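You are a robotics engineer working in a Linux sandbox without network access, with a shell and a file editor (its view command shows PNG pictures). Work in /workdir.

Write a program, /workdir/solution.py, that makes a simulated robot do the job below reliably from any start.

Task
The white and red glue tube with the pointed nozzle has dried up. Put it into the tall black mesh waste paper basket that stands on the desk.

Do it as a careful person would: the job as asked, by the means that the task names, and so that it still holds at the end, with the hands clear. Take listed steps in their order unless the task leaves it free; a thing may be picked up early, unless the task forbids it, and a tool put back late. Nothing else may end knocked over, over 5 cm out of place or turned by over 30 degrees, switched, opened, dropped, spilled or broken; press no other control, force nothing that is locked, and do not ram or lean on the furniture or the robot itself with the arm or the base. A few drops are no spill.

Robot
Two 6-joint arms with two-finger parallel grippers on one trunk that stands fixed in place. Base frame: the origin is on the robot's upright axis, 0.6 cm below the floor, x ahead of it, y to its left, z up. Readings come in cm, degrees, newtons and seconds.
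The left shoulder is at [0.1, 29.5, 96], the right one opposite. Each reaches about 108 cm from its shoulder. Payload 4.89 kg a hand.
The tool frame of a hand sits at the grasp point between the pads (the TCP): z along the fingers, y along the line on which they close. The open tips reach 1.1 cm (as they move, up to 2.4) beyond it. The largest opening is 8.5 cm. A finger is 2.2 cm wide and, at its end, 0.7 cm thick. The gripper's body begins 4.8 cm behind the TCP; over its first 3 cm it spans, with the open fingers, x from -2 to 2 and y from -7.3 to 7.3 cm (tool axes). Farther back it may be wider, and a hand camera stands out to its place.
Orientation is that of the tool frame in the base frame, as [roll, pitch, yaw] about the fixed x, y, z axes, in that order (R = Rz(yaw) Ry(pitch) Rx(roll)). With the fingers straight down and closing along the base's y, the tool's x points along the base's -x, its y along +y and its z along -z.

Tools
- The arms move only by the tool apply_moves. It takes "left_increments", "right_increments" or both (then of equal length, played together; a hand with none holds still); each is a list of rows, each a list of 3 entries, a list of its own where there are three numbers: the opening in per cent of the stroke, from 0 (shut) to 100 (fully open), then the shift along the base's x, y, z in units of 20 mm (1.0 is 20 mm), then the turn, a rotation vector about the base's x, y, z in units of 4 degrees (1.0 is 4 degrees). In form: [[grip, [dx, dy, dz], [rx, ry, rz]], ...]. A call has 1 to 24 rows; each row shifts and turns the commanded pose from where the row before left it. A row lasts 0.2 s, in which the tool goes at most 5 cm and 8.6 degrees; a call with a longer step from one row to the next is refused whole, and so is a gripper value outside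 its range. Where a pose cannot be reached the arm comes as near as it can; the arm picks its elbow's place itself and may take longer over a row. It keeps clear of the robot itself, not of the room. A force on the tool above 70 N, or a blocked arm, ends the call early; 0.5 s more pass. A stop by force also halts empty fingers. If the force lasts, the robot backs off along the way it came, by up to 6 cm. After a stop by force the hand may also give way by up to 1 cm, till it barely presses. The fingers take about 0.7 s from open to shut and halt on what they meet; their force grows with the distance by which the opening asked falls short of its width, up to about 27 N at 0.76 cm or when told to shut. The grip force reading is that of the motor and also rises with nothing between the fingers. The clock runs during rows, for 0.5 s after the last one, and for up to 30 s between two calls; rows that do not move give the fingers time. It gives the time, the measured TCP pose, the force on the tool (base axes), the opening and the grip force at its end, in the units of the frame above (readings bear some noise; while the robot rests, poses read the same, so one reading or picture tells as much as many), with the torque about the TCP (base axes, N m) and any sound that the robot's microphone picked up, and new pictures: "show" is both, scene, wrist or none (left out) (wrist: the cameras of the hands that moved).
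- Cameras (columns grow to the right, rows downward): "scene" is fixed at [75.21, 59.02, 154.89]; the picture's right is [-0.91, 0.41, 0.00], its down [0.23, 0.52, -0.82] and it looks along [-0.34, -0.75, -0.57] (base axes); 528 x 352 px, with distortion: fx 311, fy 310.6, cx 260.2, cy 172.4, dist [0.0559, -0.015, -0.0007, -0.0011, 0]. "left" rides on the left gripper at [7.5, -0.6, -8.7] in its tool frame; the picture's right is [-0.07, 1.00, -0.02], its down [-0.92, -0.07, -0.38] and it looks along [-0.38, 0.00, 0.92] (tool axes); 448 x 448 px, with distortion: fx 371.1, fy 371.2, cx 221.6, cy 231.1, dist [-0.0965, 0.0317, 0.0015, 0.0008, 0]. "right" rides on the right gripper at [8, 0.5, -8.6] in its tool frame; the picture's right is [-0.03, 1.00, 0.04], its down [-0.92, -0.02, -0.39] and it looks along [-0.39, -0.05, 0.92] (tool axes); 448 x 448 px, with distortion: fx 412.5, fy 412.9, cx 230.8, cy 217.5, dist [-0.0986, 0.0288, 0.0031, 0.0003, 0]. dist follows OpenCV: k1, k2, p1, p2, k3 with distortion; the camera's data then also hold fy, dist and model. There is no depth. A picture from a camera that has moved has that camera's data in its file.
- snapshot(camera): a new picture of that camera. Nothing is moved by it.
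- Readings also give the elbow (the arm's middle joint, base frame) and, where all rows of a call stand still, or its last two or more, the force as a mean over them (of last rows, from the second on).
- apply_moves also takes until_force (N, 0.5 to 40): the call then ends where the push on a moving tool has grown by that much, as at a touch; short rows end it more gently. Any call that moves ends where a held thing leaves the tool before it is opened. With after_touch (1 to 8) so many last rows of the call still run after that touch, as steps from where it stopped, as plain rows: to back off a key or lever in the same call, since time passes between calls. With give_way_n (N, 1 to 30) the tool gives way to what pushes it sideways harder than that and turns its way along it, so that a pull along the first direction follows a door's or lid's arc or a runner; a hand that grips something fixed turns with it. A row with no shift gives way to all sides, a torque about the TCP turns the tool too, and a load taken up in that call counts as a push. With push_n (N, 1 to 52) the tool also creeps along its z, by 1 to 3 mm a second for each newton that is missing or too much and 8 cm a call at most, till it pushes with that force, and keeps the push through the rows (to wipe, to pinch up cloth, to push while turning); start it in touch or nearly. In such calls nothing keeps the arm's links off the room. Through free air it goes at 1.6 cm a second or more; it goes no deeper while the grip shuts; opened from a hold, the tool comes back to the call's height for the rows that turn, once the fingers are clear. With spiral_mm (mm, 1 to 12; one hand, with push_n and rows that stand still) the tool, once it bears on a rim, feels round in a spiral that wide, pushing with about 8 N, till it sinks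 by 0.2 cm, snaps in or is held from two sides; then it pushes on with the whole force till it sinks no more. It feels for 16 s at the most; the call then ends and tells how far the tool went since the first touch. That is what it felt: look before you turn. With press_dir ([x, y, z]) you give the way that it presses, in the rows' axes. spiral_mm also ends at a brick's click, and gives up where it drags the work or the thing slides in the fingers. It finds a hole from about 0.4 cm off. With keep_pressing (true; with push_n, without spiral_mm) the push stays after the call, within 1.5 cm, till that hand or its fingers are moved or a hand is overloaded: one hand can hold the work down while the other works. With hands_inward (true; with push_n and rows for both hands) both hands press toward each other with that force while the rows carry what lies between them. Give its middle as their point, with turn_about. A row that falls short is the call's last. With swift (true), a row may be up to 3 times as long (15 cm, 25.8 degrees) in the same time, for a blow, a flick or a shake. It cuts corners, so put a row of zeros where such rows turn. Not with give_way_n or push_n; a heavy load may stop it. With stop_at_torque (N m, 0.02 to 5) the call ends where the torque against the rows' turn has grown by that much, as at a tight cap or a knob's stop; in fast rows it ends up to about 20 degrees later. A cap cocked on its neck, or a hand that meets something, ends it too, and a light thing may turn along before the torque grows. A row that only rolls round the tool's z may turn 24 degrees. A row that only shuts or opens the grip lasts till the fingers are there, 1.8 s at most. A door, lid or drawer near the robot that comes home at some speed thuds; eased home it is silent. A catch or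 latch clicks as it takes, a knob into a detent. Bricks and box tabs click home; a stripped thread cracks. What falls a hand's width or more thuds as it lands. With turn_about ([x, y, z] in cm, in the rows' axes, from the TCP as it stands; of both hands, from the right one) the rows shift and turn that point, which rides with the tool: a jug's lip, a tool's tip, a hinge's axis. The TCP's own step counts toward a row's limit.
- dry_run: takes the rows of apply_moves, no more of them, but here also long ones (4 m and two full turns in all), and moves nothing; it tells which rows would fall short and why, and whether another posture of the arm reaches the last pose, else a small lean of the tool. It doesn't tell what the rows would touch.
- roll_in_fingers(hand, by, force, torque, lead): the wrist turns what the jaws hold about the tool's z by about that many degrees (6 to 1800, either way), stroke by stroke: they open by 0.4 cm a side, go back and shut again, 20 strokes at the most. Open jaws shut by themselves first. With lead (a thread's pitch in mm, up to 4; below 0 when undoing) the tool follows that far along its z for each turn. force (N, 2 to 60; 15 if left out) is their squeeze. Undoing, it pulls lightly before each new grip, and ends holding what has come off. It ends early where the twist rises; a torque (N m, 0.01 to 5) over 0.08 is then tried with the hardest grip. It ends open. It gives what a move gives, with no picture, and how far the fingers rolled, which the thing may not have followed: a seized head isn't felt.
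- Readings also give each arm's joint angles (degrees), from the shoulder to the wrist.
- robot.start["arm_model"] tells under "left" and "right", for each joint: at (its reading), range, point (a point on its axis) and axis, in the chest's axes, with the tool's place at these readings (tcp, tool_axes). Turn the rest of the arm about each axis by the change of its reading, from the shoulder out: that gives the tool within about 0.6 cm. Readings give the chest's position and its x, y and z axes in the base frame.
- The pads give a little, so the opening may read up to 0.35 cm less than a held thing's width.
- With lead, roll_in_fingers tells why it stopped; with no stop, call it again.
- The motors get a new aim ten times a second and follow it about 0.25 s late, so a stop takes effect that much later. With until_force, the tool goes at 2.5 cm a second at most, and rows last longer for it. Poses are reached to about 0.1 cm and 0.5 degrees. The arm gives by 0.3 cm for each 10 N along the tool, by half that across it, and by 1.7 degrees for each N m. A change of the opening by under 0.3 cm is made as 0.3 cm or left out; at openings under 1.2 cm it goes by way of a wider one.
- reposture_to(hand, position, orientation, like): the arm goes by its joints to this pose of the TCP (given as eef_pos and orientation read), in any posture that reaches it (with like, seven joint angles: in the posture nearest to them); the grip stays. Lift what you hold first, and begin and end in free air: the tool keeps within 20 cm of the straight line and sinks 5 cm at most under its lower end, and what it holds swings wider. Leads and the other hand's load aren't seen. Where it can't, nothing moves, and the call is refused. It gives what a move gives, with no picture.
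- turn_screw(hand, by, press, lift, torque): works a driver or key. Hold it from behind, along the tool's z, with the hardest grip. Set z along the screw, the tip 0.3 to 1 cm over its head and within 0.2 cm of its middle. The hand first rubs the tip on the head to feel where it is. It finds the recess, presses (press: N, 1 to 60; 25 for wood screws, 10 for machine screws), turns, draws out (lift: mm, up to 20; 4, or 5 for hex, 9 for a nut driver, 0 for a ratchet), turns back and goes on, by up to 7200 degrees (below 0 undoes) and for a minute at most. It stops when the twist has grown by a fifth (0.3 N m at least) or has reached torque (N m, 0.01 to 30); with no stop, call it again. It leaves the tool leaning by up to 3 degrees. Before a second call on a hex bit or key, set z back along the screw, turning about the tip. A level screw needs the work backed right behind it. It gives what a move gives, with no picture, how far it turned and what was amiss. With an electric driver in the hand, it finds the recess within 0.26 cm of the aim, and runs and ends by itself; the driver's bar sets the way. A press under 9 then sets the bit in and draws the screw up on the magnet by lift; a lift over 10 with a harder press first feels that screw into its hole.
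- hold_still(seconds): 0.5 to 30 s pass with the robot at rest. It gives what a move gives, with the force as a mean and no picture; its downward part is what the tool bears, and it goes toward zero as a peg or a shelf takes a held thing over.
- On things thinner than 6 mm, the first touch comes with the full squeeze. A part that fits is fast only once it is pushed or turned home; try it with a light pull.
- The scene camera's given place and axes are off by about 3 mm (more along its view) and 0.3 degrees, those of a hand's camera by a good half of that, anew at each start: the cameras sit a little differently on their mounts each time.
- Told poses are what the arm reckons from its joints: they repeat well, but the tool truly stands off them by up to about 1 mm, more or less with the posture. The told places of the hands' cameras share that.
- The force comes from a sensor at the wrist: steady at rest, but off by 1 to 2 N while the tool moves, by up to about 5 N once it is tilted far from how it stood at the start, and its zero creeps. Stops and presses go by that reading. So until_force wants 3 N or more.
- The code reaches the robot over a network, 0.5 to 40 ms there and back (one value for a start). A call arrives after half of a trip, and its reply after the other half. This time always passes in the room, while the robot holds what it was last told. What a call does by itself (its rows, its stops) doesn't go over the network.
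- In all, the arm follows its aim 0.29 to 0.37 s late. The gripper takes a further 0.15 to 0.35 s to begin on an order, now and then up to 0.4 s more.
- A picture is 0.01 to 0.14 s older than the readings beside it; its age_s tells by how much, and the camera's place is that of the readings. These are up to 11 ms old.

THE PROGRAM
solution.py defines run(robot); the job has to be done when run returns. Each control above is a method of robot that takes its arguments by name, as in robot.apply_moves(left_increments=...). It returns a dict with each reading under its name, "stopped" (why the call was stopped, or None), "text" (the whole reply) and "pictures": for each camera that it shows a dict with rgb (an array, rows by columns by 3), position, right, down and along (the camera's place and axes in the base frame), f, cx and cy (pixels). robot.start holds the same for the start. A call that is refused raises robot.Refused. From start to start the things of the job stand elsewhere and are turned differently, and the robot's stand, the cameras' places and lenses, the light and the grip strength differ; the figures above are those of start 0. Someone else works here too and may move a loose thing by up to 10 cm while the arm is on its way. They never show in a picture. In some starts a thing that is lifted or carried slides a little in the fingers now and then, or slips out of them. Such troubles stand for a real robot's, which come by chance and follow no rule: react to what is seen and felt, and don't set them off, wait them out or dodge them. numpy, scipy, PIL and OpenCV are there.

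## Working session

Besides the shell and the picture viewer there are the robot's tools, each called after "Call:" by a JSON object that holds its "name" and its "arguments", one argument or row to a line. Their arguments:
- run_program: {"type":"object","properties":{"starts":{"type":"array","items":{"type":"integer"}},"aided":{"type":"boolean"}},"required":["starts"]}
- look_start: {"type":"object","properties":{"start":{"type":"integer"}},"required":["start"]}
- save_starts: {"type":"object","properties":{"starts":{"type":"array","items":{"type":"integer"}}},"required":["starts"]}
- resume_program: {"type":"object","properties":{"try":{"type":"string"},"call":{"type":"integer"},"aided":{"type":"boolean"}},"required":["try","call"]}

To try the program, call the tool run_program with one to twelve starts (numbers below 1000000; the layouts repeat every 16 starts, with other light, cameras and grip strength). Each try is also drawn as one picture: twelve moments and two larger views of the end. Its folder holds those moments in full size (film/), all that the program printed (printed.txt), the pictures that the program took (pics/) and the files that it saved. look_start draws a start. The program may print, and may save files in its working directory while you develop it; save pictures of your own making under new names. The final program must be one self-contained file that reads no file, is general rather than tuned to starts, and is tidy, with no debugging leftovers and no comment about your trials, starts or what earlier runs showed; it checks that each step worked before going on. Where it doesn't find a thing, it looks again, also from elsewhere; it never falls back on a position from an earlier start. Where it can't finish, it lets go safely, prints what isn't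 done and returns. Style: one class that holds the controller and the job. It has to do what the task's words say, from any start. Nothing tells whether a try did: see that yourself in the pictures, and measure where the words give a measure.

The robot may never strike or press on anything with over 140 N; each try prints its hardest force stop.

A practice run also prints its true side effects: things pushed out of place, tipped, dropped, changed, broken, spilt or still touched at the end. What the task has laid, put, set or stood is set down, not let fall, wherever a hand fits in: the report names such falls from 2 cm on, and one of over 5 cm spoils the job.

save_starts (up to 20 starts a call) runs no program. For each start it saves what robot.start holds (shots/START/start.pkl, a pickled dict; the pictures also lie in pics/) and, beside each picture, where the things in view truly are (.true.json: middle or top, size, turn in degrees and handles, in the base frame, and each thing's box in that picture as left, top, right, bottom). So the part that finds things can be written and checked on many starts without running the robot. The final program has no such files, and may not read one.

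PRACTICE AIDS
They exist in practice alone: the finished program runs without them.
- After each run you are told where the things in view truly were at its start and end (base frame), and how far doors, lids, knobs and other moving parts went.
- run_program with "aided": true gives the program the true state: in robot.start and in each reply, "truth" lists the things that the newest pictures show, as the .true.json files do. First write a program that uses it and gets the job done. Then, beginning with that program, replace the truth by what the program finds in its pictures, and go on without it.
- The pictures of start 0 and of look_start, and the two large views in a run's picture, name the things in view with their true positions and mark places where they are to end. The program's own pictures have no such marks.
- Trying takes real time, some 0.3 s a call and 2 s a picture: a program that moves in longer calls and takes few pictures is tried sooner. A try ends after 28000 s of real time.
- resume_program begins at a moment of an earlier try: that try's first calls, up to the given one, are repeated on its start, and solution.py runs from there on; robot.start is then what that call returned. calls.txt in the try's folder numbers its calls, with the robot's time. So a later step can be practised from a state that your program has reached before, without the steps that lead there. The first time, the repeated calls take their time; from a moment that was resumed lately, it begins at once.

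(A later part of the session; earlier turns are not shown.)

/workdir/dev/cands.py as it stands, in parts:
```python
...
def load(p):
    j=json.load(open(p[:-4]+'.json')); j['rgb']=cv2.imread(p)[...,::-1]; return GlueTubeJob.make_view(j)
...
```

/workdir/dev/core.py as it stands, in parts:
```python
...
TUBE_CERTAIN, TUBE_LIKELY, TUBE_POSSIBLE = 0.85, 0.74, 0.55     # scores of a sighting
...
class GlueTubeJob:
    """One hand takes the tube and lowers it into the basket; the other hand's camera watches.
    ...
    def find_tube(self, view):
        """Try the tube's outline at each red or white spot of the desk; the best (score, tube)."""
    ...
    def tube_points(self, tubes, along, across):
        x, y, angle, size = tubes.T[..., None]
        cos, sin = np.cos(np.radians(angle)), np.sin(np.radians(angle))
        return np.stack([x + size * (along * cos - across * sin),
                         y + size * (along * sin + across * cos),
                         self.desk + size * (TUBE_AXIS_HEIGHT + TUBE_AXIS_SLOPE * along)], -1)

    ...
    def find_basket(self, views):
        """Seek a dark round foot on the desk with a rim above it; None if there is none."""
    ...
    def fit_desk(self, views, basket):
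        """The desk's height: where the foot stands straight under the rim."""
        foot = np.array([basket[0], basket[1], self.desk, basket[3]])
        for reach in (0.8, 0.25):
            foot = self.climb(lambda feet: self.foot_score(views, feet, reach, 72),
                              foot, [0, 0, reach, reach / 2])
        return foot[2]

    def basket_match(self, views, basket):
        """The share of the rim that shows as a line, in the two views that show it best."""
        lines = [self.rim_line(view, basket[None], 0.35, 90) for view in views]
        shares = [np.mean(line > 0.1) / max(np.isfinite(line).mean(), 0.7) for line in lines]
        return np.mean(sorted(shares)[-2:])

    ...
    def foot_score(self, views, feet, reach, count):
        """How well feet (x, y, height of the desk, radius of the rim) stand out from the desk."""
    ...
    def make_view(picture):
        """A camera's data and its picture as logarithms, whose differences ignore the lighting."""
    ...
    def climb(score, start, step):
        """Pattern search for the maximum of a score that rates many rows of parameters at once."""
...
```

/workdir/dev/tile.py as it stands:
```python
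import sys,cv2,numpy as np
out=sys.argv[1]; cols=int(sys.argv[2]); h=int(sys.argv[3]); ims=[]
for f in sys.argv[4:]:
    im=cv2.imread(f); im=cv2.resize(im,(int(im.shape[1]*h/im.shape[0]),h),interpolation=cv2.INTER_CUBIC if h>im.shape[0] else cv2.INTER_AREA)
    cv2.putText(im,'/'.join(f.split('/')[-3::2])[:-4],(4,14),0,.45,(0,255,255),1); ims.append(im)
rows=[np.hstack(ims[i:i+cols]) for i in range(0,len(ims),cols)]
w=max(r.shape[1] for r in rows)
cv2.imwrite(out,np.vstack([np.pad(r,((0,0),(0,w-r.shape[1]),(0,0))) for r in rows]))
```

```bash
cd /workdir && grep -n "mv l" runs/021_start614409/log.txt | sed -n 3,16p | cut -c1-160; ls runs/021_start614409/pics/*.png | tail -6; python dev/tile.py /tmp/a.png 4 400 runs/021_start614409/pics/011_left.png $(ls runs/021_start614409/pics/*left.png | tail -1) $(ls runs/021_start902211/pics/*left.png | tail -1) $(ls runs/021_start15538/pics/*left.png | tail -1) $(ls runs/020_start315/pics/*left.png | tail -1) $(ls runs/021_start614409/pics/*scene.png | tail -1) $(ls runs/020_start315/pics/*scene.png | tail -1)
```

```text
21:    mv l 12.0 [60.87, 12.22, 82.77] [180.0, -0.1, 94.8] F [0.1, 0.2, 0.0] g 4.72 0.2  
29:    mv l 13.4 [61.02, 12.24, 82.04] [180.0, -0.2, 94.8] F [0.0, 0.3, 0.0] g 4.72 0.1  
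30:    mv l 16.3 [61.06, 12.3, 78.47] [-179.7, 0.2, 94.3] F [-0.6, 0.1, 1.3] g 4.72 0.0 TOUCH 
31:    mv l 17.6 [60.91, 12.27, 78.73] [179.7, 0.1, 94.3] F [0.3, 0.2, -0.4] g 4.72 0.0  
32:    mv l 20.0 [60.91, 12.26, 78.77] [179.7, 0.2, 94.8] F [0.0, -0.1, -0.2] g 2.92 0.2  
33:    mv l 21.5 [60.91, 12.26, 78.77] [179.7, 0.2, 94.8] F [0.1, 0.1, 0.0] g 1.91 15.7  
34:    mv l 22.9 [60.91, 12.26, 78.78] [179.7, 0.2, 94.8] F [-0.1, 0.4, -0.2] g 1.83 43.6  
36:    mv l 25.0 [60.98, 12.37, 83.61] [-180.0, -0.2, 94.3] F [-0.2, 0.5, -0.7] g 1.83 43.9  
41:    mv l 28.7 [61.0, 12.33, 114.16] [-180.0, -0.2, 94.3] F [-0.1, 0.1, -1.2] g 1.83 43.2  
42:    mv l 32.9 [55.07, -24.17, 114.13] [179.9, 10.2, 135.9] F [0.0, 0.3, -0.6] g 1.83 43.0  
47:    mv l 36.0 [53.92, -22.98, 92.9] [-179.6, -14.2, 135.8] F [0.2, 0.5, -0.6] g 1.83 42.7  
48:    mv l 39.8 [53.53, -22.67, 87.62] [180.0, -19.8, 136.0] F [-0.5, 0.5, -0.2] g 1.83 42.3  
49:    mv l 41.7 [53.53, -22.66, 87.62] [180.0, -19.8, 136.0] F [-0.5, 0.6, 0.4] g 4.76 0.1  
50:    mv l 45.1 [55.03, -24.22, 114.13] [179.6, 10.2, 136.0] F [-0.1, 0.2, 0.1] g 4.76 0.1  
runs/021_start614409/pics/011_right.png
runs/021_start614409/pics/012_left.png
runs/021_start614409/pics/022_right.png
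runs/021_start614409/pics/026_right.png
runs/021_start614409/pics/034_left.png
runs/021_start614409/pics/035_scene.png[ WARN:0@0.019] global loadsave.cpp:275 findDecoder imread_('runs/021_start614409/pics/011_left.png'): can't open/read file: check file path/integrity
Traceback (most recent call last):
  File "/workdir/dev/tile.py", line 4, in <module>
    im=cv2.imread(f); im=cv2.resize(im,(int(im.shape[1]*h/im.shape[0]),h),interpolation=cv2.INTER_CUBIC if h>im.shape[0] else cv2.INTER_AREA)
                                            ^^^^^^^^
AttributeError: 'NoneType' object has no attribute 'shape'
```

View /tmp/a.png

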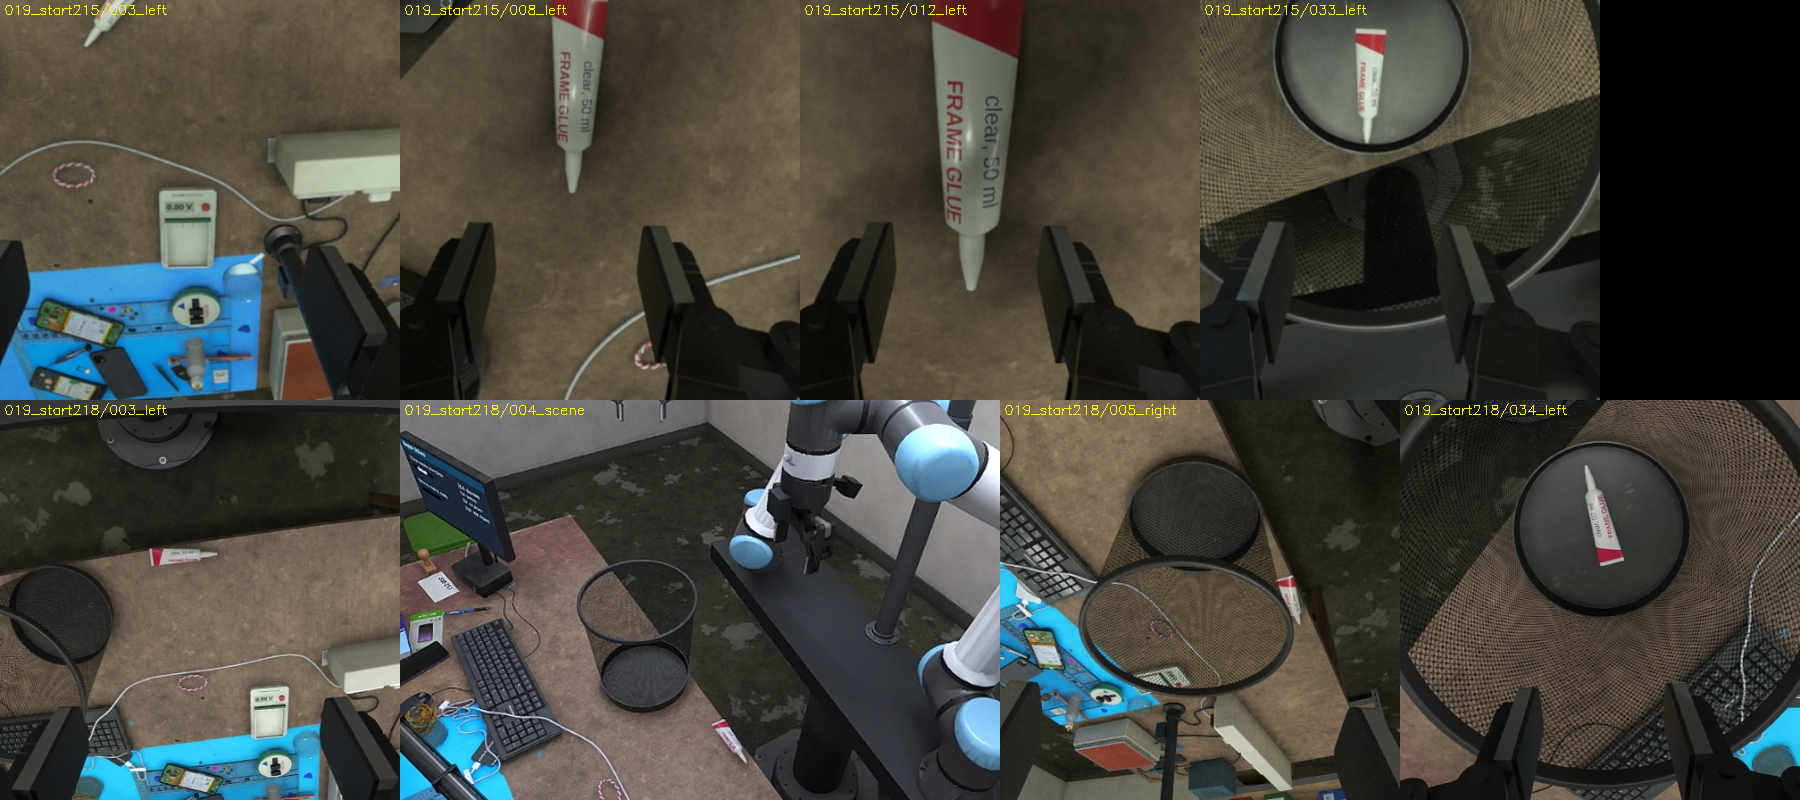

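View /workdir/runs/021_start614409/film.png

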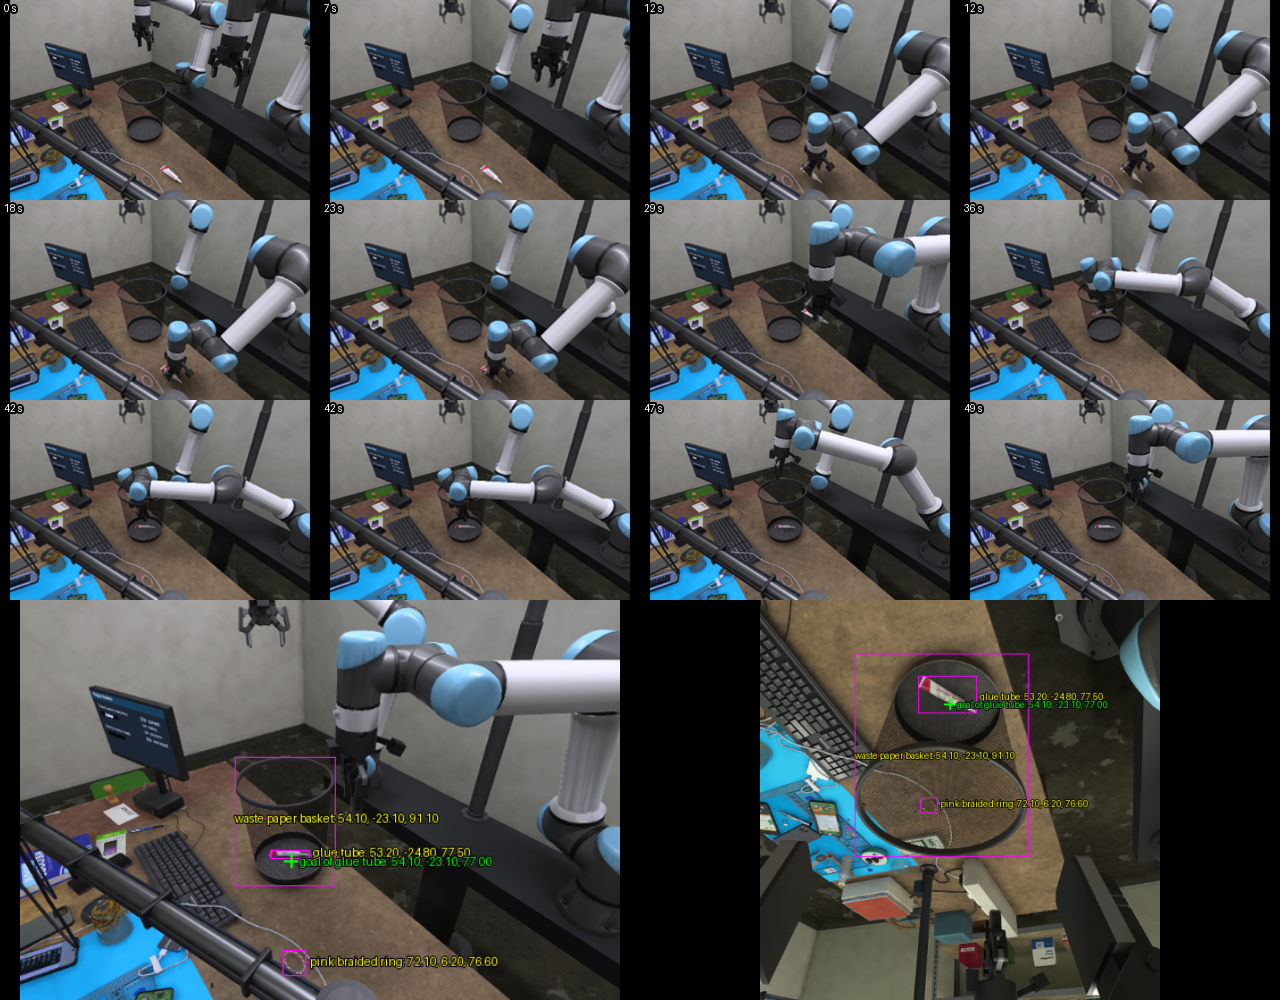

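```bash
cd /workdir && python dev/tile.py /tmp/b.png 5 330 runs/021_start614409/pics/012_left.png $(ls runs/021_start614409/pics/*left.png | tail -1) $(ls runs/021_start902211/pics/*left.png | tail -1) $(ls runs/021_start15538/pics/*left.png | tail -1) $(ls runs/020_start315/pics/*left.png | tail -1) && ls -la /tmp/b.png
```

```text
-rw-r--r-- 1 agent agent 985923 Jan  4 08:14 /tmp/b.png
```

View /tmp/b.png

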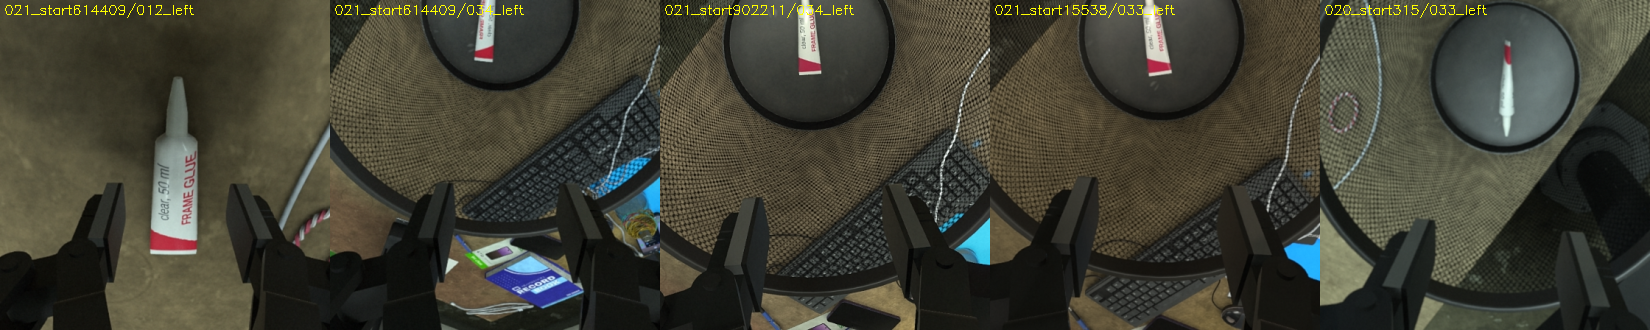

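Call:
{"name": "save_starts", "arguments": {
  "starts": [400,401,402,403,404,405,406,407,408,409,410,411,412,413,414,415,416,417,418,419]
}}

```text
shots/400: start.pkl, pics/000_scene.true.json, pics/000_right.true.json, pics/000_left.true.json
shots/401: start.pkl, pics/000_scene.true.json, pics/000_right.true.json, pics/000_left.true.json
shots/402: start.pkl, pics/000_scene.true.json, pics/000_right.true.json, pics/000_left.true.json
shots/403: start.pkl, pics/000_scene.true.json, pics/000_right.true.json, pics/000_left.true.json
shots/404: start.pkl, pics/000_scene.true.json, pics/000_right.true.json, pics/000_left.true.json
shots/405: start.pkl, pics/000_scene.true.json, pics/000_right.true.json, pics/000_left.true.json
shots/406: start.pkl, pics/000_scene.true.json, pics/000_right.true.json, pics/000_left.true.json
shots/407: start.pkl, pics/000_scene.true.json, pics/000_right.true.json, pics/000_left.true.json
shots/408: start.pkl, pics/000_scene.true.json, pics/000_right.true.json, pics/000_left.true.json
shots/409: start.pkl, pics/000_scene.true.json, pics/000_right.true.json, pics/000_left.true.json
shots/410: start.pkl, pics/000_scene.true.json, pics/000_right.true.json, pics/000_left.true.json
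shots/411: start.pkl, pics/000_scene.true.json, pics/000_right.true.json, pics/000_left.true.json
shots/412: start.pkl, pics/000_scene.true.json, pics/000_right.true.json, pics/000_left.true.json
shots/413: start.pkl, pics/000_scene.true.json, pics/000_right.true.json, pics/000_left.true.json
shots/414: start.pkl, pics/000_scene.true.json, pics/000_right.true.json, pics/000_left.true.json
shots/415: start.pkl, pics/000_scene.true.json, pics/000_right.true.json, pics/000_left.true.json
shots/416: start.pkl, pics/000_scene.true.json, pics/000_right.true.json, pics/000_left.true.json
shots/417: start.pkl, pics/000_scene.true.json, pics/000_right.true.json, pics/000_left.true.json
shots/418: start.pkl, pics/000_scene.true.json, pics/000_right.true.json, pics/000_left.true.json
shots/419: start.pkl, pics/000_scene.true.json, pics/000_right.true.json, pics/000_left.true.json
```

Call:
{"name": "save_starts", "arguments": {
  "starts": [420,421,422,423,424,425,426,427,428,429,430,431,432,433,434,435,436,437,438,439]
}}

```text
shots/420: start.pkl, pics/000_scene.true.json, pics/000_right.true.json, pics/000_left.true.json
shots/421: start.pkl, pics/000_scene.true.json, pics/000_right.true.json, pics/000_left.true.json
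shots/422: start.pkl, pics/000_scene.true.json, pics/000_right.true.json, pics/000_left.true.json
shots/423: start.pkl, pics/000_scene.true.json, pics/000_right.true.json, pics/000_left.true.json
shots/424: start.pkl, pics/000_scene.true.json, pics/000_right.true.json, pics/000_left.true.json
shots/425: start.pkl, pics/000_scene.true.json, pics/000_right.true.json, pics/000_left.true.json
shots/426: start.pkl, pics/000_scene.true.json, pics/000_right.true.json, pics/000_left.true.json
shots/427: start.pkl, pics/000_scene.true.json, pics/000_right.true.json, pics/000_left.true.json
shots/428: start.pkl, pics/000_scene.true.json, pics/000_right.true.json, pics/000_left.true.json
shots/429: start.pkl, pics/000_scene.true.json, pics/000_right.true.json, pics/000_left.true.json
shots/430: start.pkl, pics/000_scene.true.json, pics/000_right.true.json, pics/000_left.true.json
shots/431: start.pkl, pics/000_scene.true.json, pics/000_right.true.json, pics/000_left.true.json
shots/432: start.pkl, pics/000_scene.true.json, pics/000_right.true.json, pics/000_left.true.json
shots/433: start.pkl, pics/000_scene.true.json, pics/000_right.true.json, pics/000_left.true.json
shots/434: start.pkl, pics/000_scene.true.json, pics/000_right.true.json, pics/000_left.true.json
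shots/435: start.pkl, pics/000_scene.true.json, pics/000_right.true.json, pics/000_left.true.json
shots/436: start.pkl, pics/000_scene.true.json, pics/000_right.true.json, pics/000_left.true.json
shots/437: start.pkl, pics/000_scene.true.json, pics/000_right.true.json, pics/000_left.true.json
shots/438: start.pkl, pics/000_scene.true.json, pics/000_right.true.json, pics/000_left.true.json
shots/439: start.pkl, pics/000_scene.true.json, pics/000_right.true.json, pics/000_left.true.json
```

Call:
{"name": "save_starts", "arguments": {
  "starts": [440,441,442,443,444,445,446,447,448,449,450,451,452,453,454,455,456,457,458,459]
}}

```text
shots/440: start.pkl, pics/000_scene.true.json, pics/000_right.true.json, pics/000_left.true.json
shots/441: start.pkl, pics/000_scene.true.json, pics/000_right.true.json, pics/000_left.true.json
shots/442: start.pkl, pics/000_scene.true.json, pics/000_right.true.json, pics/000_left.true.json
shots/443: start.pkl, pics/000_scene.true.json, pics/000_right.true.json, pics/000_left.true.json
shots/444: start.pkl, pics/000_scene.true.json, pics/000_right.true.json, pics/000_left.true.json
shots/445: start.pkl, pics/000_scene.true.json, pics/000_right.true.json, pics/000_left.true.json
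shots/446: start.pkl, pics/000_scene.true.json, pics/000_right.true.json, pics/000_left.true.json
shots/447: start.pkl, pics/000_scene.true.json, pics/000_right.true.json, pics/000_left.true.json
shots/448: start.pkl, pics/000_scene.true.json, pics/000_right.true.json, pics/000_left.true.json
shots/449: start.pkl, pics/000_scene.true.json, pics/000_right.true.json, pics/000_left.true.json
shots/450: start.pkl, pics/000_scene.true.json, pics/000_right.true.json, pics/000_left.true.json
shots/451: start.pkl, pics/000_scene.true.json, pics/000_right.true.json, pics/000_left.true.json
shots/452: start.pkl, pics/000_scene.true.json, pics/000_right.true.json, pics/000_left.true.json
shots/453: start.pkl, pics/000_scene.true.json, pics/000_right.true.json, pics/000_left.true.json
shots/454: start.pkl, pics/000_scene.true.json, pics/000_right.true.json, pics/000_left.true.json
shots/455: start.pkl, pics/000_scene.true.json, pics/000_right.true.json, pics/000_left.true.json
shots/456: start.pkl, pics/000_scene.true.json, pics/000_right.true.json, pics/000_left.true.json
shots/457: start.pkl, pics/000_scene.true.json, pics/000_right.true.json, pics/000_left.true.json
shots/458: start.pkl, pics/000_scene.true.json, pics/000_right.true.json, pics/000_left.true.json
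shots/459: start.pkl, pics/000_scene.true.json, pics/000_right.true.json, pics/000_left.true.json
```

```bash
cd /workdir && cat > dev/tv2.py <<'E'
import sys,pickle,json,glob,numpy as np,collections
from core import *
from multiprocessing import Pool
np.set_printoptions(precision=2,suppress=True,linewidth=200)
def work(s):
    d=pickle.load(open(f'shots/{s}/start.pkl','rb'))
    T={t['name']:t for c in ('scene','left','right') for t in json.load(open(f'shots/{s}/pics/000_{c}.true.json'))['things']}
    g,b=T['glue tube'],T['waste paper basket']
    j=GlueTubeJob(SimpleNamespace(start=d)); V=[j.make_view(d['pictures'][c]) for c in ('right','left','scene')]
    B=j.find_basket(V)
    if B is None: return s,(g.get('tilt'),round(g['centre'][2]-b['foot_top_z'][0],1)),None,None,None
    j.desk=j.fit_desk(V,B); e=np.r_[B-(b['centre'][:2]+[b['foot_top_z'][1],b['size'][0]/2]),j.desk-b['foot_top_z'][0]]
    S=[j.find_tube(v) for v in V]
    true=max([sc for sc,t in S if t is not None and np.linalg.norm(t[:2]-g['centre'][:2])<3],default=0)
    false=max([sc for sc,t in S if t is not None and np.linalg.norm(t[:2]-g['centre'][:2])>=3],default=0)
    return s,(g.get('tilt'),round(g['centre'][2]-b['foot_top_z'][0],1)),e,true,false
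if __name__=='__main__':
    with Pool(2) as P: R=P.map(work,sorted(int(p.split('/')[1]) for p in glob.glob('shots/*')))
    print(len(R),collections.Counter(r[1] for r in R)); print('no basket',[r[0] for r in R if r[2] is None])
    R=[r for r in R if r[2] is not None]
    print('max err',np.abs([r[2] for r in R]).max(0))
    print('weak',[(r[0],round(float(r[3]),2)) for r in sorted(R,key=lambda r:r[3])[:8]])
    print('false',[(r[0],round(float(r[4]),2)) for r in sorted(R,key=lambda r:-r[4])[:8]])
E
time python dev/tv2.py
```

```text
136 Counter({(7, 0.7): 93, (7, 0.8): 43})
no basket []
max err [2.17 0.91 2.45 0.92 3.41]
weak [(23, 0.72), (37, 0.87), (440, 0.94), (70, 0.95), (72, 0.96), (24, 0.96), (437, 0.96), (22, 0.96)]
false [(55, 0.59), (49, 0.51), (18, 0.51), (37, 0.47), (445, 0.47), (23, 0.45), (425, 0.45), (57, 0.44)]
real	1m41.194s
user	3m7.295s
sys	0m8.666s
```

```bash
cd /workdir && cat >> dev/tv2.py <<'E'
    for r in sorted(R,key=lambda r:-abs(r[2]).max())[:12]: print(r[0],r[2])
E
python dev/tv2.py | tail -12
```

```text
440 [ 2.17  0.06 -2.45  0.92 -3.41]
406 [-0.54  0.22  1.25 -0.39  2.03]
61 [-0.8   0.16  1.7  -0.56  0.91]
450 [-0.55  0.1   1.25 -0.29  0.77]
18 [-0.73  0.16  1.25 -0.35  0.66]
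444 [ 0.63 -0.45 -0.9   0.25 -1.2 ]
423 [-0.52 -0.09  1.15 -0.31 -0.45]
13 [-0.6   0.07  1.15 -0.44  0.72]
407 [-0.41  0.09  1.05 -0.26  1.12]
46 [-0.56  0.12  1.1   0.01  0.46]
410 [-0.44  0.05  0.8  -0.37  1.08]
70 [ 1.   -0.08 -0.75  0.06 -1.07]
```

Call:
{"name": "run_program", "arguments": {
  "starts": [440,406,23]
}}

```text
start 440: the program ran to its end; ended at 81 s after 77 calls; force stops 0; side effects: none; picture: runs/025_start440/film.png
truly, at the start (base frame, cm): glue tube middle [53.0, 15.9, 77.4], turned -123.0 degrees; waste paper basket middle [54.4, -11.0, 91.8], turned 8.0 degrees
truly, at the end (base frame, cm): glue tube middle [53.0, 15.9, 77.4], turned -123.0 degrees; waste paper basket middle [54.4, -11.0, 91.8], turned 8.0 degrees; pink braided ring middle [63.8, 14.8, 77.0]; white charging lead middle [76.6, 9.7, 77.4]; pad minus key middle [73.8, -4.7, 79.0], slid to -0.0 (shut 0.0, open 0.2); battery tester middle [72.8, 32.7, 77.9], turned 92.0 degrees; pad star key middle [74.0, -6.6, 79.0], slid to -0.0 (shut 0.0, open 0.2); pad plus key middle [76.6, -4.4, 79.0], slid to -0.0 (shut 0.0, open 0.2); pad 9 key middle [75.9, -6.4, 79.0], slid to -0.0 (shut 0.0, open 0.2); pad slash key middle [74.3, -8.5, 79.0], slid to -0.0 (shut 0.0, open 0.2); pad 6 key middle [77.8, -6.1, 79.0], slid to -0.0 (shut 0.0, open 0.2); pad 8 key middle [76.2, -8.2, 79.0], slid to -0.0 (shut 0.0, open 0.2); pad Enter key middle [80.4, -3.8, 79.0], slid to -0.0 (shut 0.0, open 0.2); Num key middle [74.5, -10.4, 79.0], slid to -0.0 (shut 0.0, open 0.2); pad 3 key middle [79.7, -5.8, 79.0], slid to -0.0 (shut 0.0, open 0.2); pad 5 key middle [78.0, -8.0, 79.0], slid to -0.0 (shut 0.0, open 0.2)
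truly, parts that move: red test button slides from 0 (shut) to 2 (open) mm: -0 at the start, -0 to -0 on the way, -0 at the end; pad minus key slides from 0 (shut) to 2 (open) mm: -0 at the start, -0 to -0 on the way, -0 at the end; pad star key slides from 0 (shut) to 2 (open) mm: -0 at the start, -0 to -0 on the way, -0 at the end; pad plus key slides from 0 (shut) to 2 (open) mm: -0 at the start, -0 to -0 on the way, -0 at the end; pad 9 key slides from 0 (shut) to 2 (open) mm: -0 at the start, -0 to -0 on the way, -0 at the end; pad slash key slides from 0 (shut) to 2 (open) mm: -0 at the start, -0 to -0 on the way, -0 at the end; pad 6 key slides from 0 (shut) to 2 (open) mm: -0 at the start, -0 to -0 on the way, -0 at the end; pad 8 key slides from 0 (shut) to 2 (open) mm: -0 at the start, -0 to -0 on the way, -0 at the end
tube [ 54.72  15.19 327.5    1.03]
FAILED pick_up 20.5
tube [ 53.69  15.15 327.2    1.07]
FAILED pick_up 30.5
tube [ 53.82  15.43 327.3    1.07]
FAILED pick_up 37.9
tube [ 53.86  15.39 327.3    1.07]
FAILED pick_up 45.5
tube [ 53.9   15.36 327.2    1.07]
FAILED pick_up 53.2
tube [ 53.86  15.36 327.2    1.07]
FAILED pick_up 60.9
tube [ 53.86  15.36 327.2    1.07]
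FAILED pick_up 68.5
tube [ 53.9   15.36 327.2    1.08]
FAILED pick_up 76.1
tube [ 53.85  15.37 327.2    1.07]
Not done: the glue tube is not known to be in the basket (it could not be brought there).

start 406: the program ran to its end; ended at 47 s after 27 calls; force stops 0; side effects: none; picture: runs/025_start406/film.png
truly, at the start (base frame, cm): glue tube middle [54.0, 27.2, 75.7], turned 178.0 degrees; waste paper basket middle [51.9, -5.9, 89.0], turned -88.0 degrees
truly, at the end (base frame, cm): glue tube middle [49.6, -4.1, 76.1], turned 49.0 degrees; waste paper basket middle [51.9, -5.9, 89.0], turned -88.0 degrees; pink braided ring middle [68.3, 10.1, 75.3]; red test button middle [74.4, 30.1, 76.9], slid to -0.0 (shut 0.0, open 0.2); boom lamp plug middle [70.2, 46.2, 80.5], turned 91.0 degrees; battery tester middle [78.8, 27.1, 76.3], turned 87.0 degrees
truly, parts that move: red test button slides from 0 (shut) to 2 (open) mm: -0 at the start, -0 to -0 on the way, -0 at the end; board holder jaw slides from 0 (shut) to 26 (open) mm: -0 at the start, -0 to -0 on the way, -0 at the end; pad minus key slides from 0 (shut) to 2 (open) mm: -0 at the start, -0 to -0 on the way, -0 at the end; pad plus key slides from 0 (shut) to 2 (open) mm: -0 at the start, -0 to -0 on the way, -0 at the end; pad star key slides from 0 (shut) to 2 (open) mm: -0 at the start, -0 to -0 on the way, -0 at the end; Pause key slides from 0 (shut) to 2 (open) mm: -0 at the start, -0 to -0 on the way, -0 at the end; pad slash key slides from 0 (shut) to 2 (open) mm: -0 at the start, -0 to -0 on the way, -0 at the end; Num key slides from 0 (shut) to 2 (open) mm: -0 at the start, -0 to -0 on the way, -0 at the end
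tube [ 53.74  26.98 268.2    0.93]
release ([50.13 -4.56 84.83] R[180. -20. 146.]) gap 3.3
tube [ 49.49  -4.11 139.2    0.91]
Done: the glue tube lies in the waste paper basket.

start 23: the program ran to its end; ended at 50 s after 30 calls; force stops 0; side effects: none; picture: runs/025_start23/film.png
truly, at the start (base frame, cm): glue tube middle [41.4, 22.9, 77.2], turned -128.0 degrees; waste paper basket middle [49.1, -5.5, 90.2], turned 164.0 degrees
truly, at the end (base frame, cm): glue tube middle [47.8, -4.7, 77.6], turned 81.0 degrees; waste paper basket middle [49.1, -5.5, 90.2], turned 164.0 degrees; pink braided ring middle [65.8, 15.9, 76.8]; red test button middle [70.0, 36.4, 78.4], slid to -0.0 (shut 0.0, open 0.2)
truly, parts that move: red test button slides from 0 (shut) to 2 (open) mm: -0 at the start, -0 to -0 on the way, -0 at the end; pad minus key slides from 0 (shut) to 2 (open) mm: -0 at the start, -0 to -0 on the way, -0 at the end; pad star key slides from 0 (shut) to 2 (open) mm: -0 at the start, -0 to -0 on the way, -0 at the end; pad plus key slides from 0 (shut) to 2 (open) mm: -0 at the start, -0 to -0 on the way, -0 at the end; pad 9 key slides from 0 (shut) to 2 (open) mm: -0 at the start, -0 to -0 on the way, -0 at the end; pad slash key slides from 0 (shut) to 2 (open) mm: -0 at the start, -0 to -0 on the way, -0 at the end; Pause key slides from 0 (shut) to 2 (open) mm: -0 at the start, -0 to -0 on the way, -0 at the end; Scr key slides from 0 (shut) to 2 (open) mm: -0 at the start, -0 to -0 on the way, -0 at the end
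tube [ 41.48  23.03 322.9    1.02]
release ([46.34 -3.74 86.09] R[-178.    5.  -16.]) gap 5.8
tube [ 47.8   -4.67 170.6    1.01]
Done: the glue tube lies in the waste paper basket.
```

```bash
cd /workdir && for s in 440 406 23; do echo == $s; grep -E "locate_basket|measure_basket|follow_tube|TOUCH|plan_grasp" runs/022_start$s/log.txt | cut -c1-130 | head -12; done; python dev/tile.py /tmp/b.png 4 380 runs/022_start440/pics/000_{left,right,scene}.png runs/022_start440/pics/002_right.png
```

```text
== 440
== 406
== 23grep: runs/022_start440/log.txt: No such file or directory
grep: runs/022_start406/log.txt: No such file or directory
grep: runs/022_start23/log.txt: No such file or directory
[ WARN:0@0.008] global loadsave.cpp:275 findDecoder imread_('runs/022_start440/pics/000_left.png'): can't open/read file: check file path/integrity
Traceback (most recent call last):
  File "/workdir/dev/tile.py", line 4, in <module>
    im=cv2.imread(f); im=cv2.resize(im,(int(im.shape[1]*h/im.shape[0]),h),interpolation=cv2.INTER_CUBIC if h>im.shape[0] else cv2.INTER_AREA)
                                            ^^^^^^^^
AttributeError: 'NoneType' object has no attribute 'shape'
```

View /tmp/b.png

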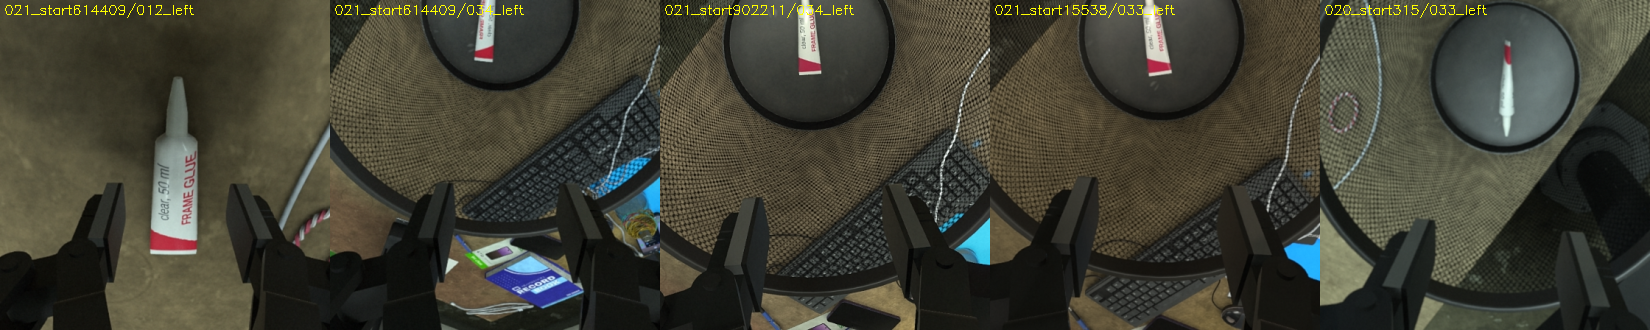

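```bash
cd /workdir && sed -n 1,45p runs/025_start440/log.txt | grep -v "snap\|mv l" | cut -c1-130; for s in 406 23; do echo == $s; grep -E "locate_basket|measure_basket|TOUCH|plan_grasp" runs/025_start$s/log.txt | cut -c1-100 | head -12; done; python dev/tile.py /tmp/c.png 4 380 runs/025_start440/pics/000_{left,right,scene}.png runs/025_start440/pics/002_right.png
```

```text
locate_basket -> view ([ 56.57 -10.94 104.55  13.67] 73.29) 0.7s
    mv r 4.0 [43.41, -39.08, 131.52] [-179.9, 20.9, -115.1] F [-0.1, 0.6, -0.1] g 8.53 0.0  
       basket_match 0.59
       basket_match 0.33
    mv r 7.1 [49.41, -21.46, 134.03] [-180.0, 2.0, -114.7] F [-0.5, -0.6, 0.3] g 8.53 0.1  
       basket_match 0.68
       basket_match 0.86
    mv r 9.7 [41.31, -38.95, 134.27] [179.8, 21.2, -115.0] F [0.1, 0.6, -0.8] g 8.53 0.1  
measure_basket -> None ([ 54.45 -10.84 107.24  12.74] 72.64) 1.5s
find_tube -> (0.94 [ 54.72  15.19 327.5    1.03])  0.2s
locate_tube -> [ 54.72  15.19 327.5    1.03]  0.3s
plan_grasp -> ([55.76 14.53 74.76] R[180.   0. 147.])  0.0s
plan_grasp -> ([55.76 14.53 74.76] R[180.   0. 147.])  0.0s
       basket_match 0.73
basket_moved -> False ([ 54.45 -10.89 107.24  12.74] 72.64) 0.0s
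       tube_match 0.89
follow_tube -> [ 54.9   14.69 327.1    1.09]  0.0s
plan_grasp -> ([56.   13.98 74.76] R[180.   0. 147.])  0.0s
       basket_match 0.71
basket_moved -> False ([ 54.45 -10.89 107.24  12.74] 72.64) 0.0s
       tube_match 0.67
find_tube -> (0.60 [ 55.4   14.54 327.6    1.24])  0.2s
follow_tube -> [ 55.4   14.54 327.6    1.24]  0.2s
plan_grasp -> ([56.65 13.74 74.76] R[180.   0. 148.])  0.0s
pick_up -> False  0.4s
find_tube -> (0.94 [ 53.69  15.15 327.2    1.07])  0.2s
locate_tube -> [ 53.69  15.15 327.2    1.07]  0.3s
plan_grasp -> ([54.77 14.45 74.76] R[180.   0. 147.])  0.0s
plan_grasp -> ([54.77 14.45 74.76] R[180.   0. 147.])  0.0s
== 406
locate_basket -> view ([ 51.36  -5.68 104.25  11.96] 77.03) 0.7s
measure_basket -> None ([ 51.88  -5.69 103.33  12.26] 76.15) 0.5s
plan_grasp -> ([53.7  25.86 78.27] R[-180.    0.  -92.])  0.0s
plan_grasp -> ([53.7  25.86 78.27] R[-180.    0.  -92.])  0.0s
plan_grasp -> ([53.9  25.73 78.27] R[-180.    0.  -92.])  0.0s
plan_grasp -> ([53.9  25.53 78.27] R[-180.    0.  -92.])  0.0s
    mv l 16.9 [53.97, 25.54, 77.22] [-179.7, -0.1, -92.2] F [-0.4, 0.1, 1.3] g 4.72 0.3 TOUCH 
== 23
locate_basket -> view ([ 49.2   -5.19 104.4   11.9 ] 76.44) 0.7s
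measure_basket -> None ([ 49.02  -5.3  104.09  12.38] 76.33) 0.4s
plan_grasp -> ([42.45 22.3  78.45] R[180.   0. 143.])  0.0s
plan_grasp -> ([42.45 22.3  78.45] R[180.   0. 143.])  0.0s
plan_grasp -> ([42.21 22.09 78.45] R[180.   0. 142.])  0.0s
plan_grasp -> ([42.25 22.03 78.45] R[180.   0. 142.])  0.0s
    mv l 15.9 [42.23, 22.03, 78.65] [-180.0, 0.1, 141.7] F [0.3, 0.2, 0.6] g 4.73 0.0 TOUCH 
```

View /tmp/c.png

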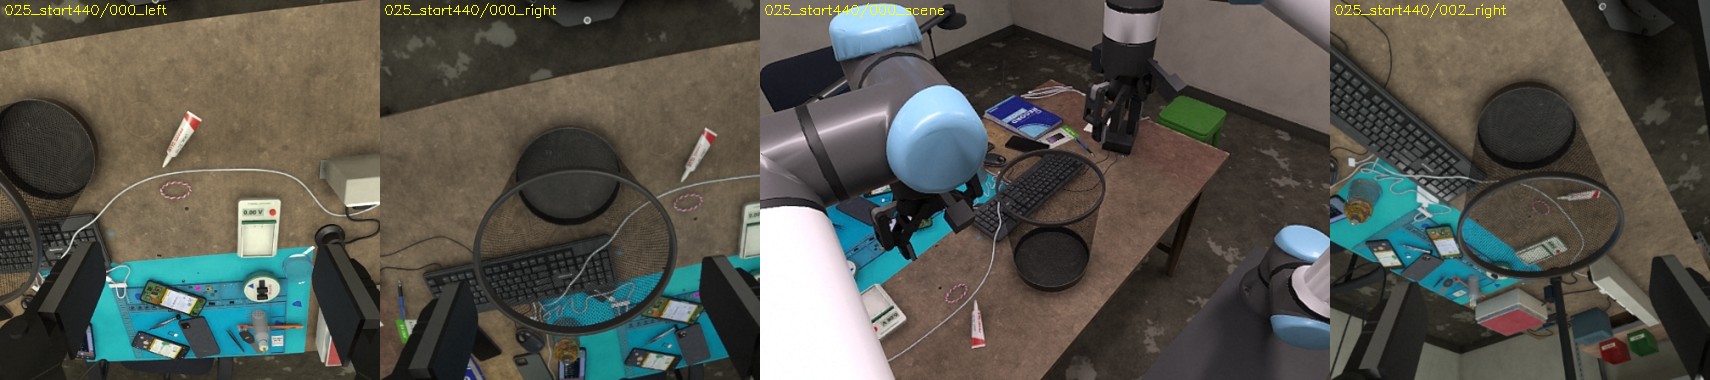

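```bash
cd /workdir && grep "mv l" runs/025_start440/log.txt | awk '$6+0<80' | cut -c1-130 | head -8; cat > dev/tdesk.py <<'E'
from cands import *
np.set_printoptions(precision=2,suppress=True,linewidth=200)
def tb(s):
    b=[t for t in json.load(open(f'shots/{s%16}/pics/000_scene.true.json'))['things'] if t['name']=='waste paper basket'][0]
    return np.array(b['centre'][:2]+[b['foot_top_z'][1],b['size'][0]/2]),b['foot_top_z'][0]
def desk2(j,views,basket):
    feet=np.array([[basket[0],basket[1],basket[2]-h,basket[3]] for h in np.arange(23,36.1,0.3)])
    foot=feet[j.foot_score(views,feet,0.5,72).argmax()]
    return j.climb(lambda f:j.foot_score(views,f,0.25,72),foot,[0,0,.25,.125])[2]
def work(r):
    s=int(r.split('start')[1]); B,desk=tb(s)
    j=GlueTubeJob(SimpleNamespace(start=d0)); V={k:load(f'{r}/pics/{k}.png') for k in ('000_left','000_right','000_scene','002_right')}
    two=[V['002_right'],V['000_right']]; b=j.find_basket(two)
    if b is None: return r,np.full(11,9.)
    return r,np.r_[b-B,min(j.basket_match([v],b) for v in two),np.array([j.fit_desk(two,b),j.fit_desk(list(V.values()),b),desk2(j,two,b),desk2(j,list(V.values()),b),desk2(j,two+[V['000_scene']],b),desk2(j,two+[V['000_left']],b)])-desk]
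if __name__=='__main__':
    rs=[r for r in sorted(glob.glob('runs/*')) if int(r[5:8])>=9 and os.path.exists(r+'/pics/002_right.png')]
    with Pool(2) as P: R=P.map(work,rs)
    E=np.array([e for _,e in R]); print(len(E)); print('mean',E.mean(0)); print('std ',E.std(0)); print('min ',E.min(0)); print('max ',E.max(0))
    for r,e in sorted(R,key=lambda a:-abs(a[1][[0,1,2,3,8]]).max())[:6]: print(r,e)
    print([e for r,e in R if 'start440' in r])
E
python dev/tdesk.py
```

```text
    mv l 17.2 [55.96, 13.98, 78.92] [180.0, 0.1, 147.0] F [-0.1, 1.0, 5.5] g 4.72 0.4  
    mv l 19.6 [56.64, 13.76, 78.87] [-180.0, 0.1, 147.6] F [-5.1, 4.0, 19.2] g 4.76 1.0  
    mv l 20.5 [56.64, 13.74, 78.94] [-180.0, 0.1, 147.6] F [-2.0, 0.5, 5.5] g 4.56 0.1 TOUCH 
    mv l 27.9 [55.55, 14.41, 78.97] [-179.9, 0.0, 146.7] F [-1.9, 1.1, 6.7] g 4.52 0.8  
    mv l 29.5 [55.53, 14.36, 78.93] [179.8, 0.0, 147.0] F [-8.9, 11.0, 28.8] g 4.64 9.0  
    mv l 30.5 [55.6, 14.3, 78.96] [179.8, 0.0, 146.9] F [-1.3, 1.6, 3.3] g 4.52 0.2 TOUCH 
    mv l 37.9 [55.39, 14.4, 78.94] [180.0, 0.2, 147.5] F [-1.8, 1.1, 6.6] g 4.52 0.1  
    mv l 45.5 [55.39, 14.33, 78.96] [180.0, -0.1, 147.2] F [-2.1, 1.3, 6.2] g 4.52 0.3  
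82
mean [-0.03  0.08  0.14 -0.01  0.69  0.13  0.12  0.21  0.28  0.24  0.22]
std  [0.18 0.26 0.34 0.11 0.11 0.57 0.5  0.73 0.58 0.46 0.74]
min  [-0.65 -0.26 -1.7  -0.3   0.27 -3.17 -3.16 -3.18 -0.53 -0.64 -3.18]
max  [0.5  1.99 0.9  0.55 0.87 1.56 0.94 2.78 2.29 2.29 2.16]
runs/016_start149 [ 0.5   1.99 -1.7   0.55  0.27 -3.17 -3.16 -3.18  2.29  2.29 -3.18]
runs/015_start128 [-0.31  0.09  0.65 -0.02  0.63  1.17  0.76  2.78  2.24  0.99  2.16]
runs/011_start128 [-0.29  0.11  0.6   0.    0.63  1.05  0.76  2.66  2.19  0.88  2.13]
runs/014_start128 [-0.29  0.11  0.6   0.    0.63  1.11  0.76  1.11  2.19  0.88  2.13]
runs/019_start208 [-0.1   0.2   0.5  -0.12  0.77  0.75  0.65  2.06  1.83  0.83  1.93]
runs/021_start88890 [ 0.1   0.04  0.3   0.03  0.78 -0.01 -0.38  0.01  1.17  1.3  -0.23]
[array([ 0.04,  0.11,  0.45, -0.11,  0.79,  0.47,  0.4 ,  0.51,  0.45,  0.33,  0.45])]
```

```bash
cd /workdir && cat > dev/tdesk2.py <<'E'
from tdesk import *
def tri(j,views):
    S=[(v.position,j.tube_points(t[None],0,0)[0,0]) for v in views for sc,t in [j.find_tube(v)] if sc>TUBE_LIKELY]
    if len(S)<2: return np.nan
    cams,spots=np.array(S).transpose(1,0,2); rays=cams-spots; sl=rays/rays[:,2:]; sl-=sl.mean(0)
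    return j.desk-(spots*sl).sum()/(sl*sl).sum()
def work(r):
    s=int(re.search(r'(?:shots/|start)(\d+)',r).group(1)); B,desk=tb(s)
    j=GlueTubeJob(SimpleNamespace(start=d0)); V=[load(f'{r}/pics/{k}.png') for k in ('000_left','000_scene','000_right')]
    if r.startswith('runs'):
        two=[load(f'{r}/pics/002_right.png'),V[2]]; b=j.find_basket(two); V[2]=two[0]
        if min(j.basket_match([v],b) for v in two)<.45: return r,np.full(2,np.nan)
    else: b=B+np.random.default_rng(s).normal(size=4)*[.2,.15,.3,.1]
    j.desk=j.fit_desk(V,b)
    return r,np.array([j.desk,tri(j,V)])-desk
if __name__=='__main__':
  for rs in ([r for r in sorted(glob.glob('runs/*')) if int(r[5:8])>=9 and os.path.exists(r+'/pics/002_right.png')],glob.glob('shots/*')):
    with Pool(2) as P: R=P.map(work,rs)
    E=np.array([e for _,e in R]); print(len(E),np.isnan(E).sum(0)); print(np.nanpercentile(E,[0,2,10,50,90,98,100],axis=0).T)
E
python dev/tdesk2.py
```

```text
82 [3 3]
[[-1.15 -0.8  -0.33  0.14  0.45  0.71  0.8 ]
 [-0.76 -0.67 -0.36  0.13  0.65  0.88  0.94]]
136 [0 6]
[[-1.15 -0.63 -0.37  0.16  0.61  0.86  1.09]
 [-2.62 -0.95 -0.59  0.09  0.77  1.23  2.01]]
```

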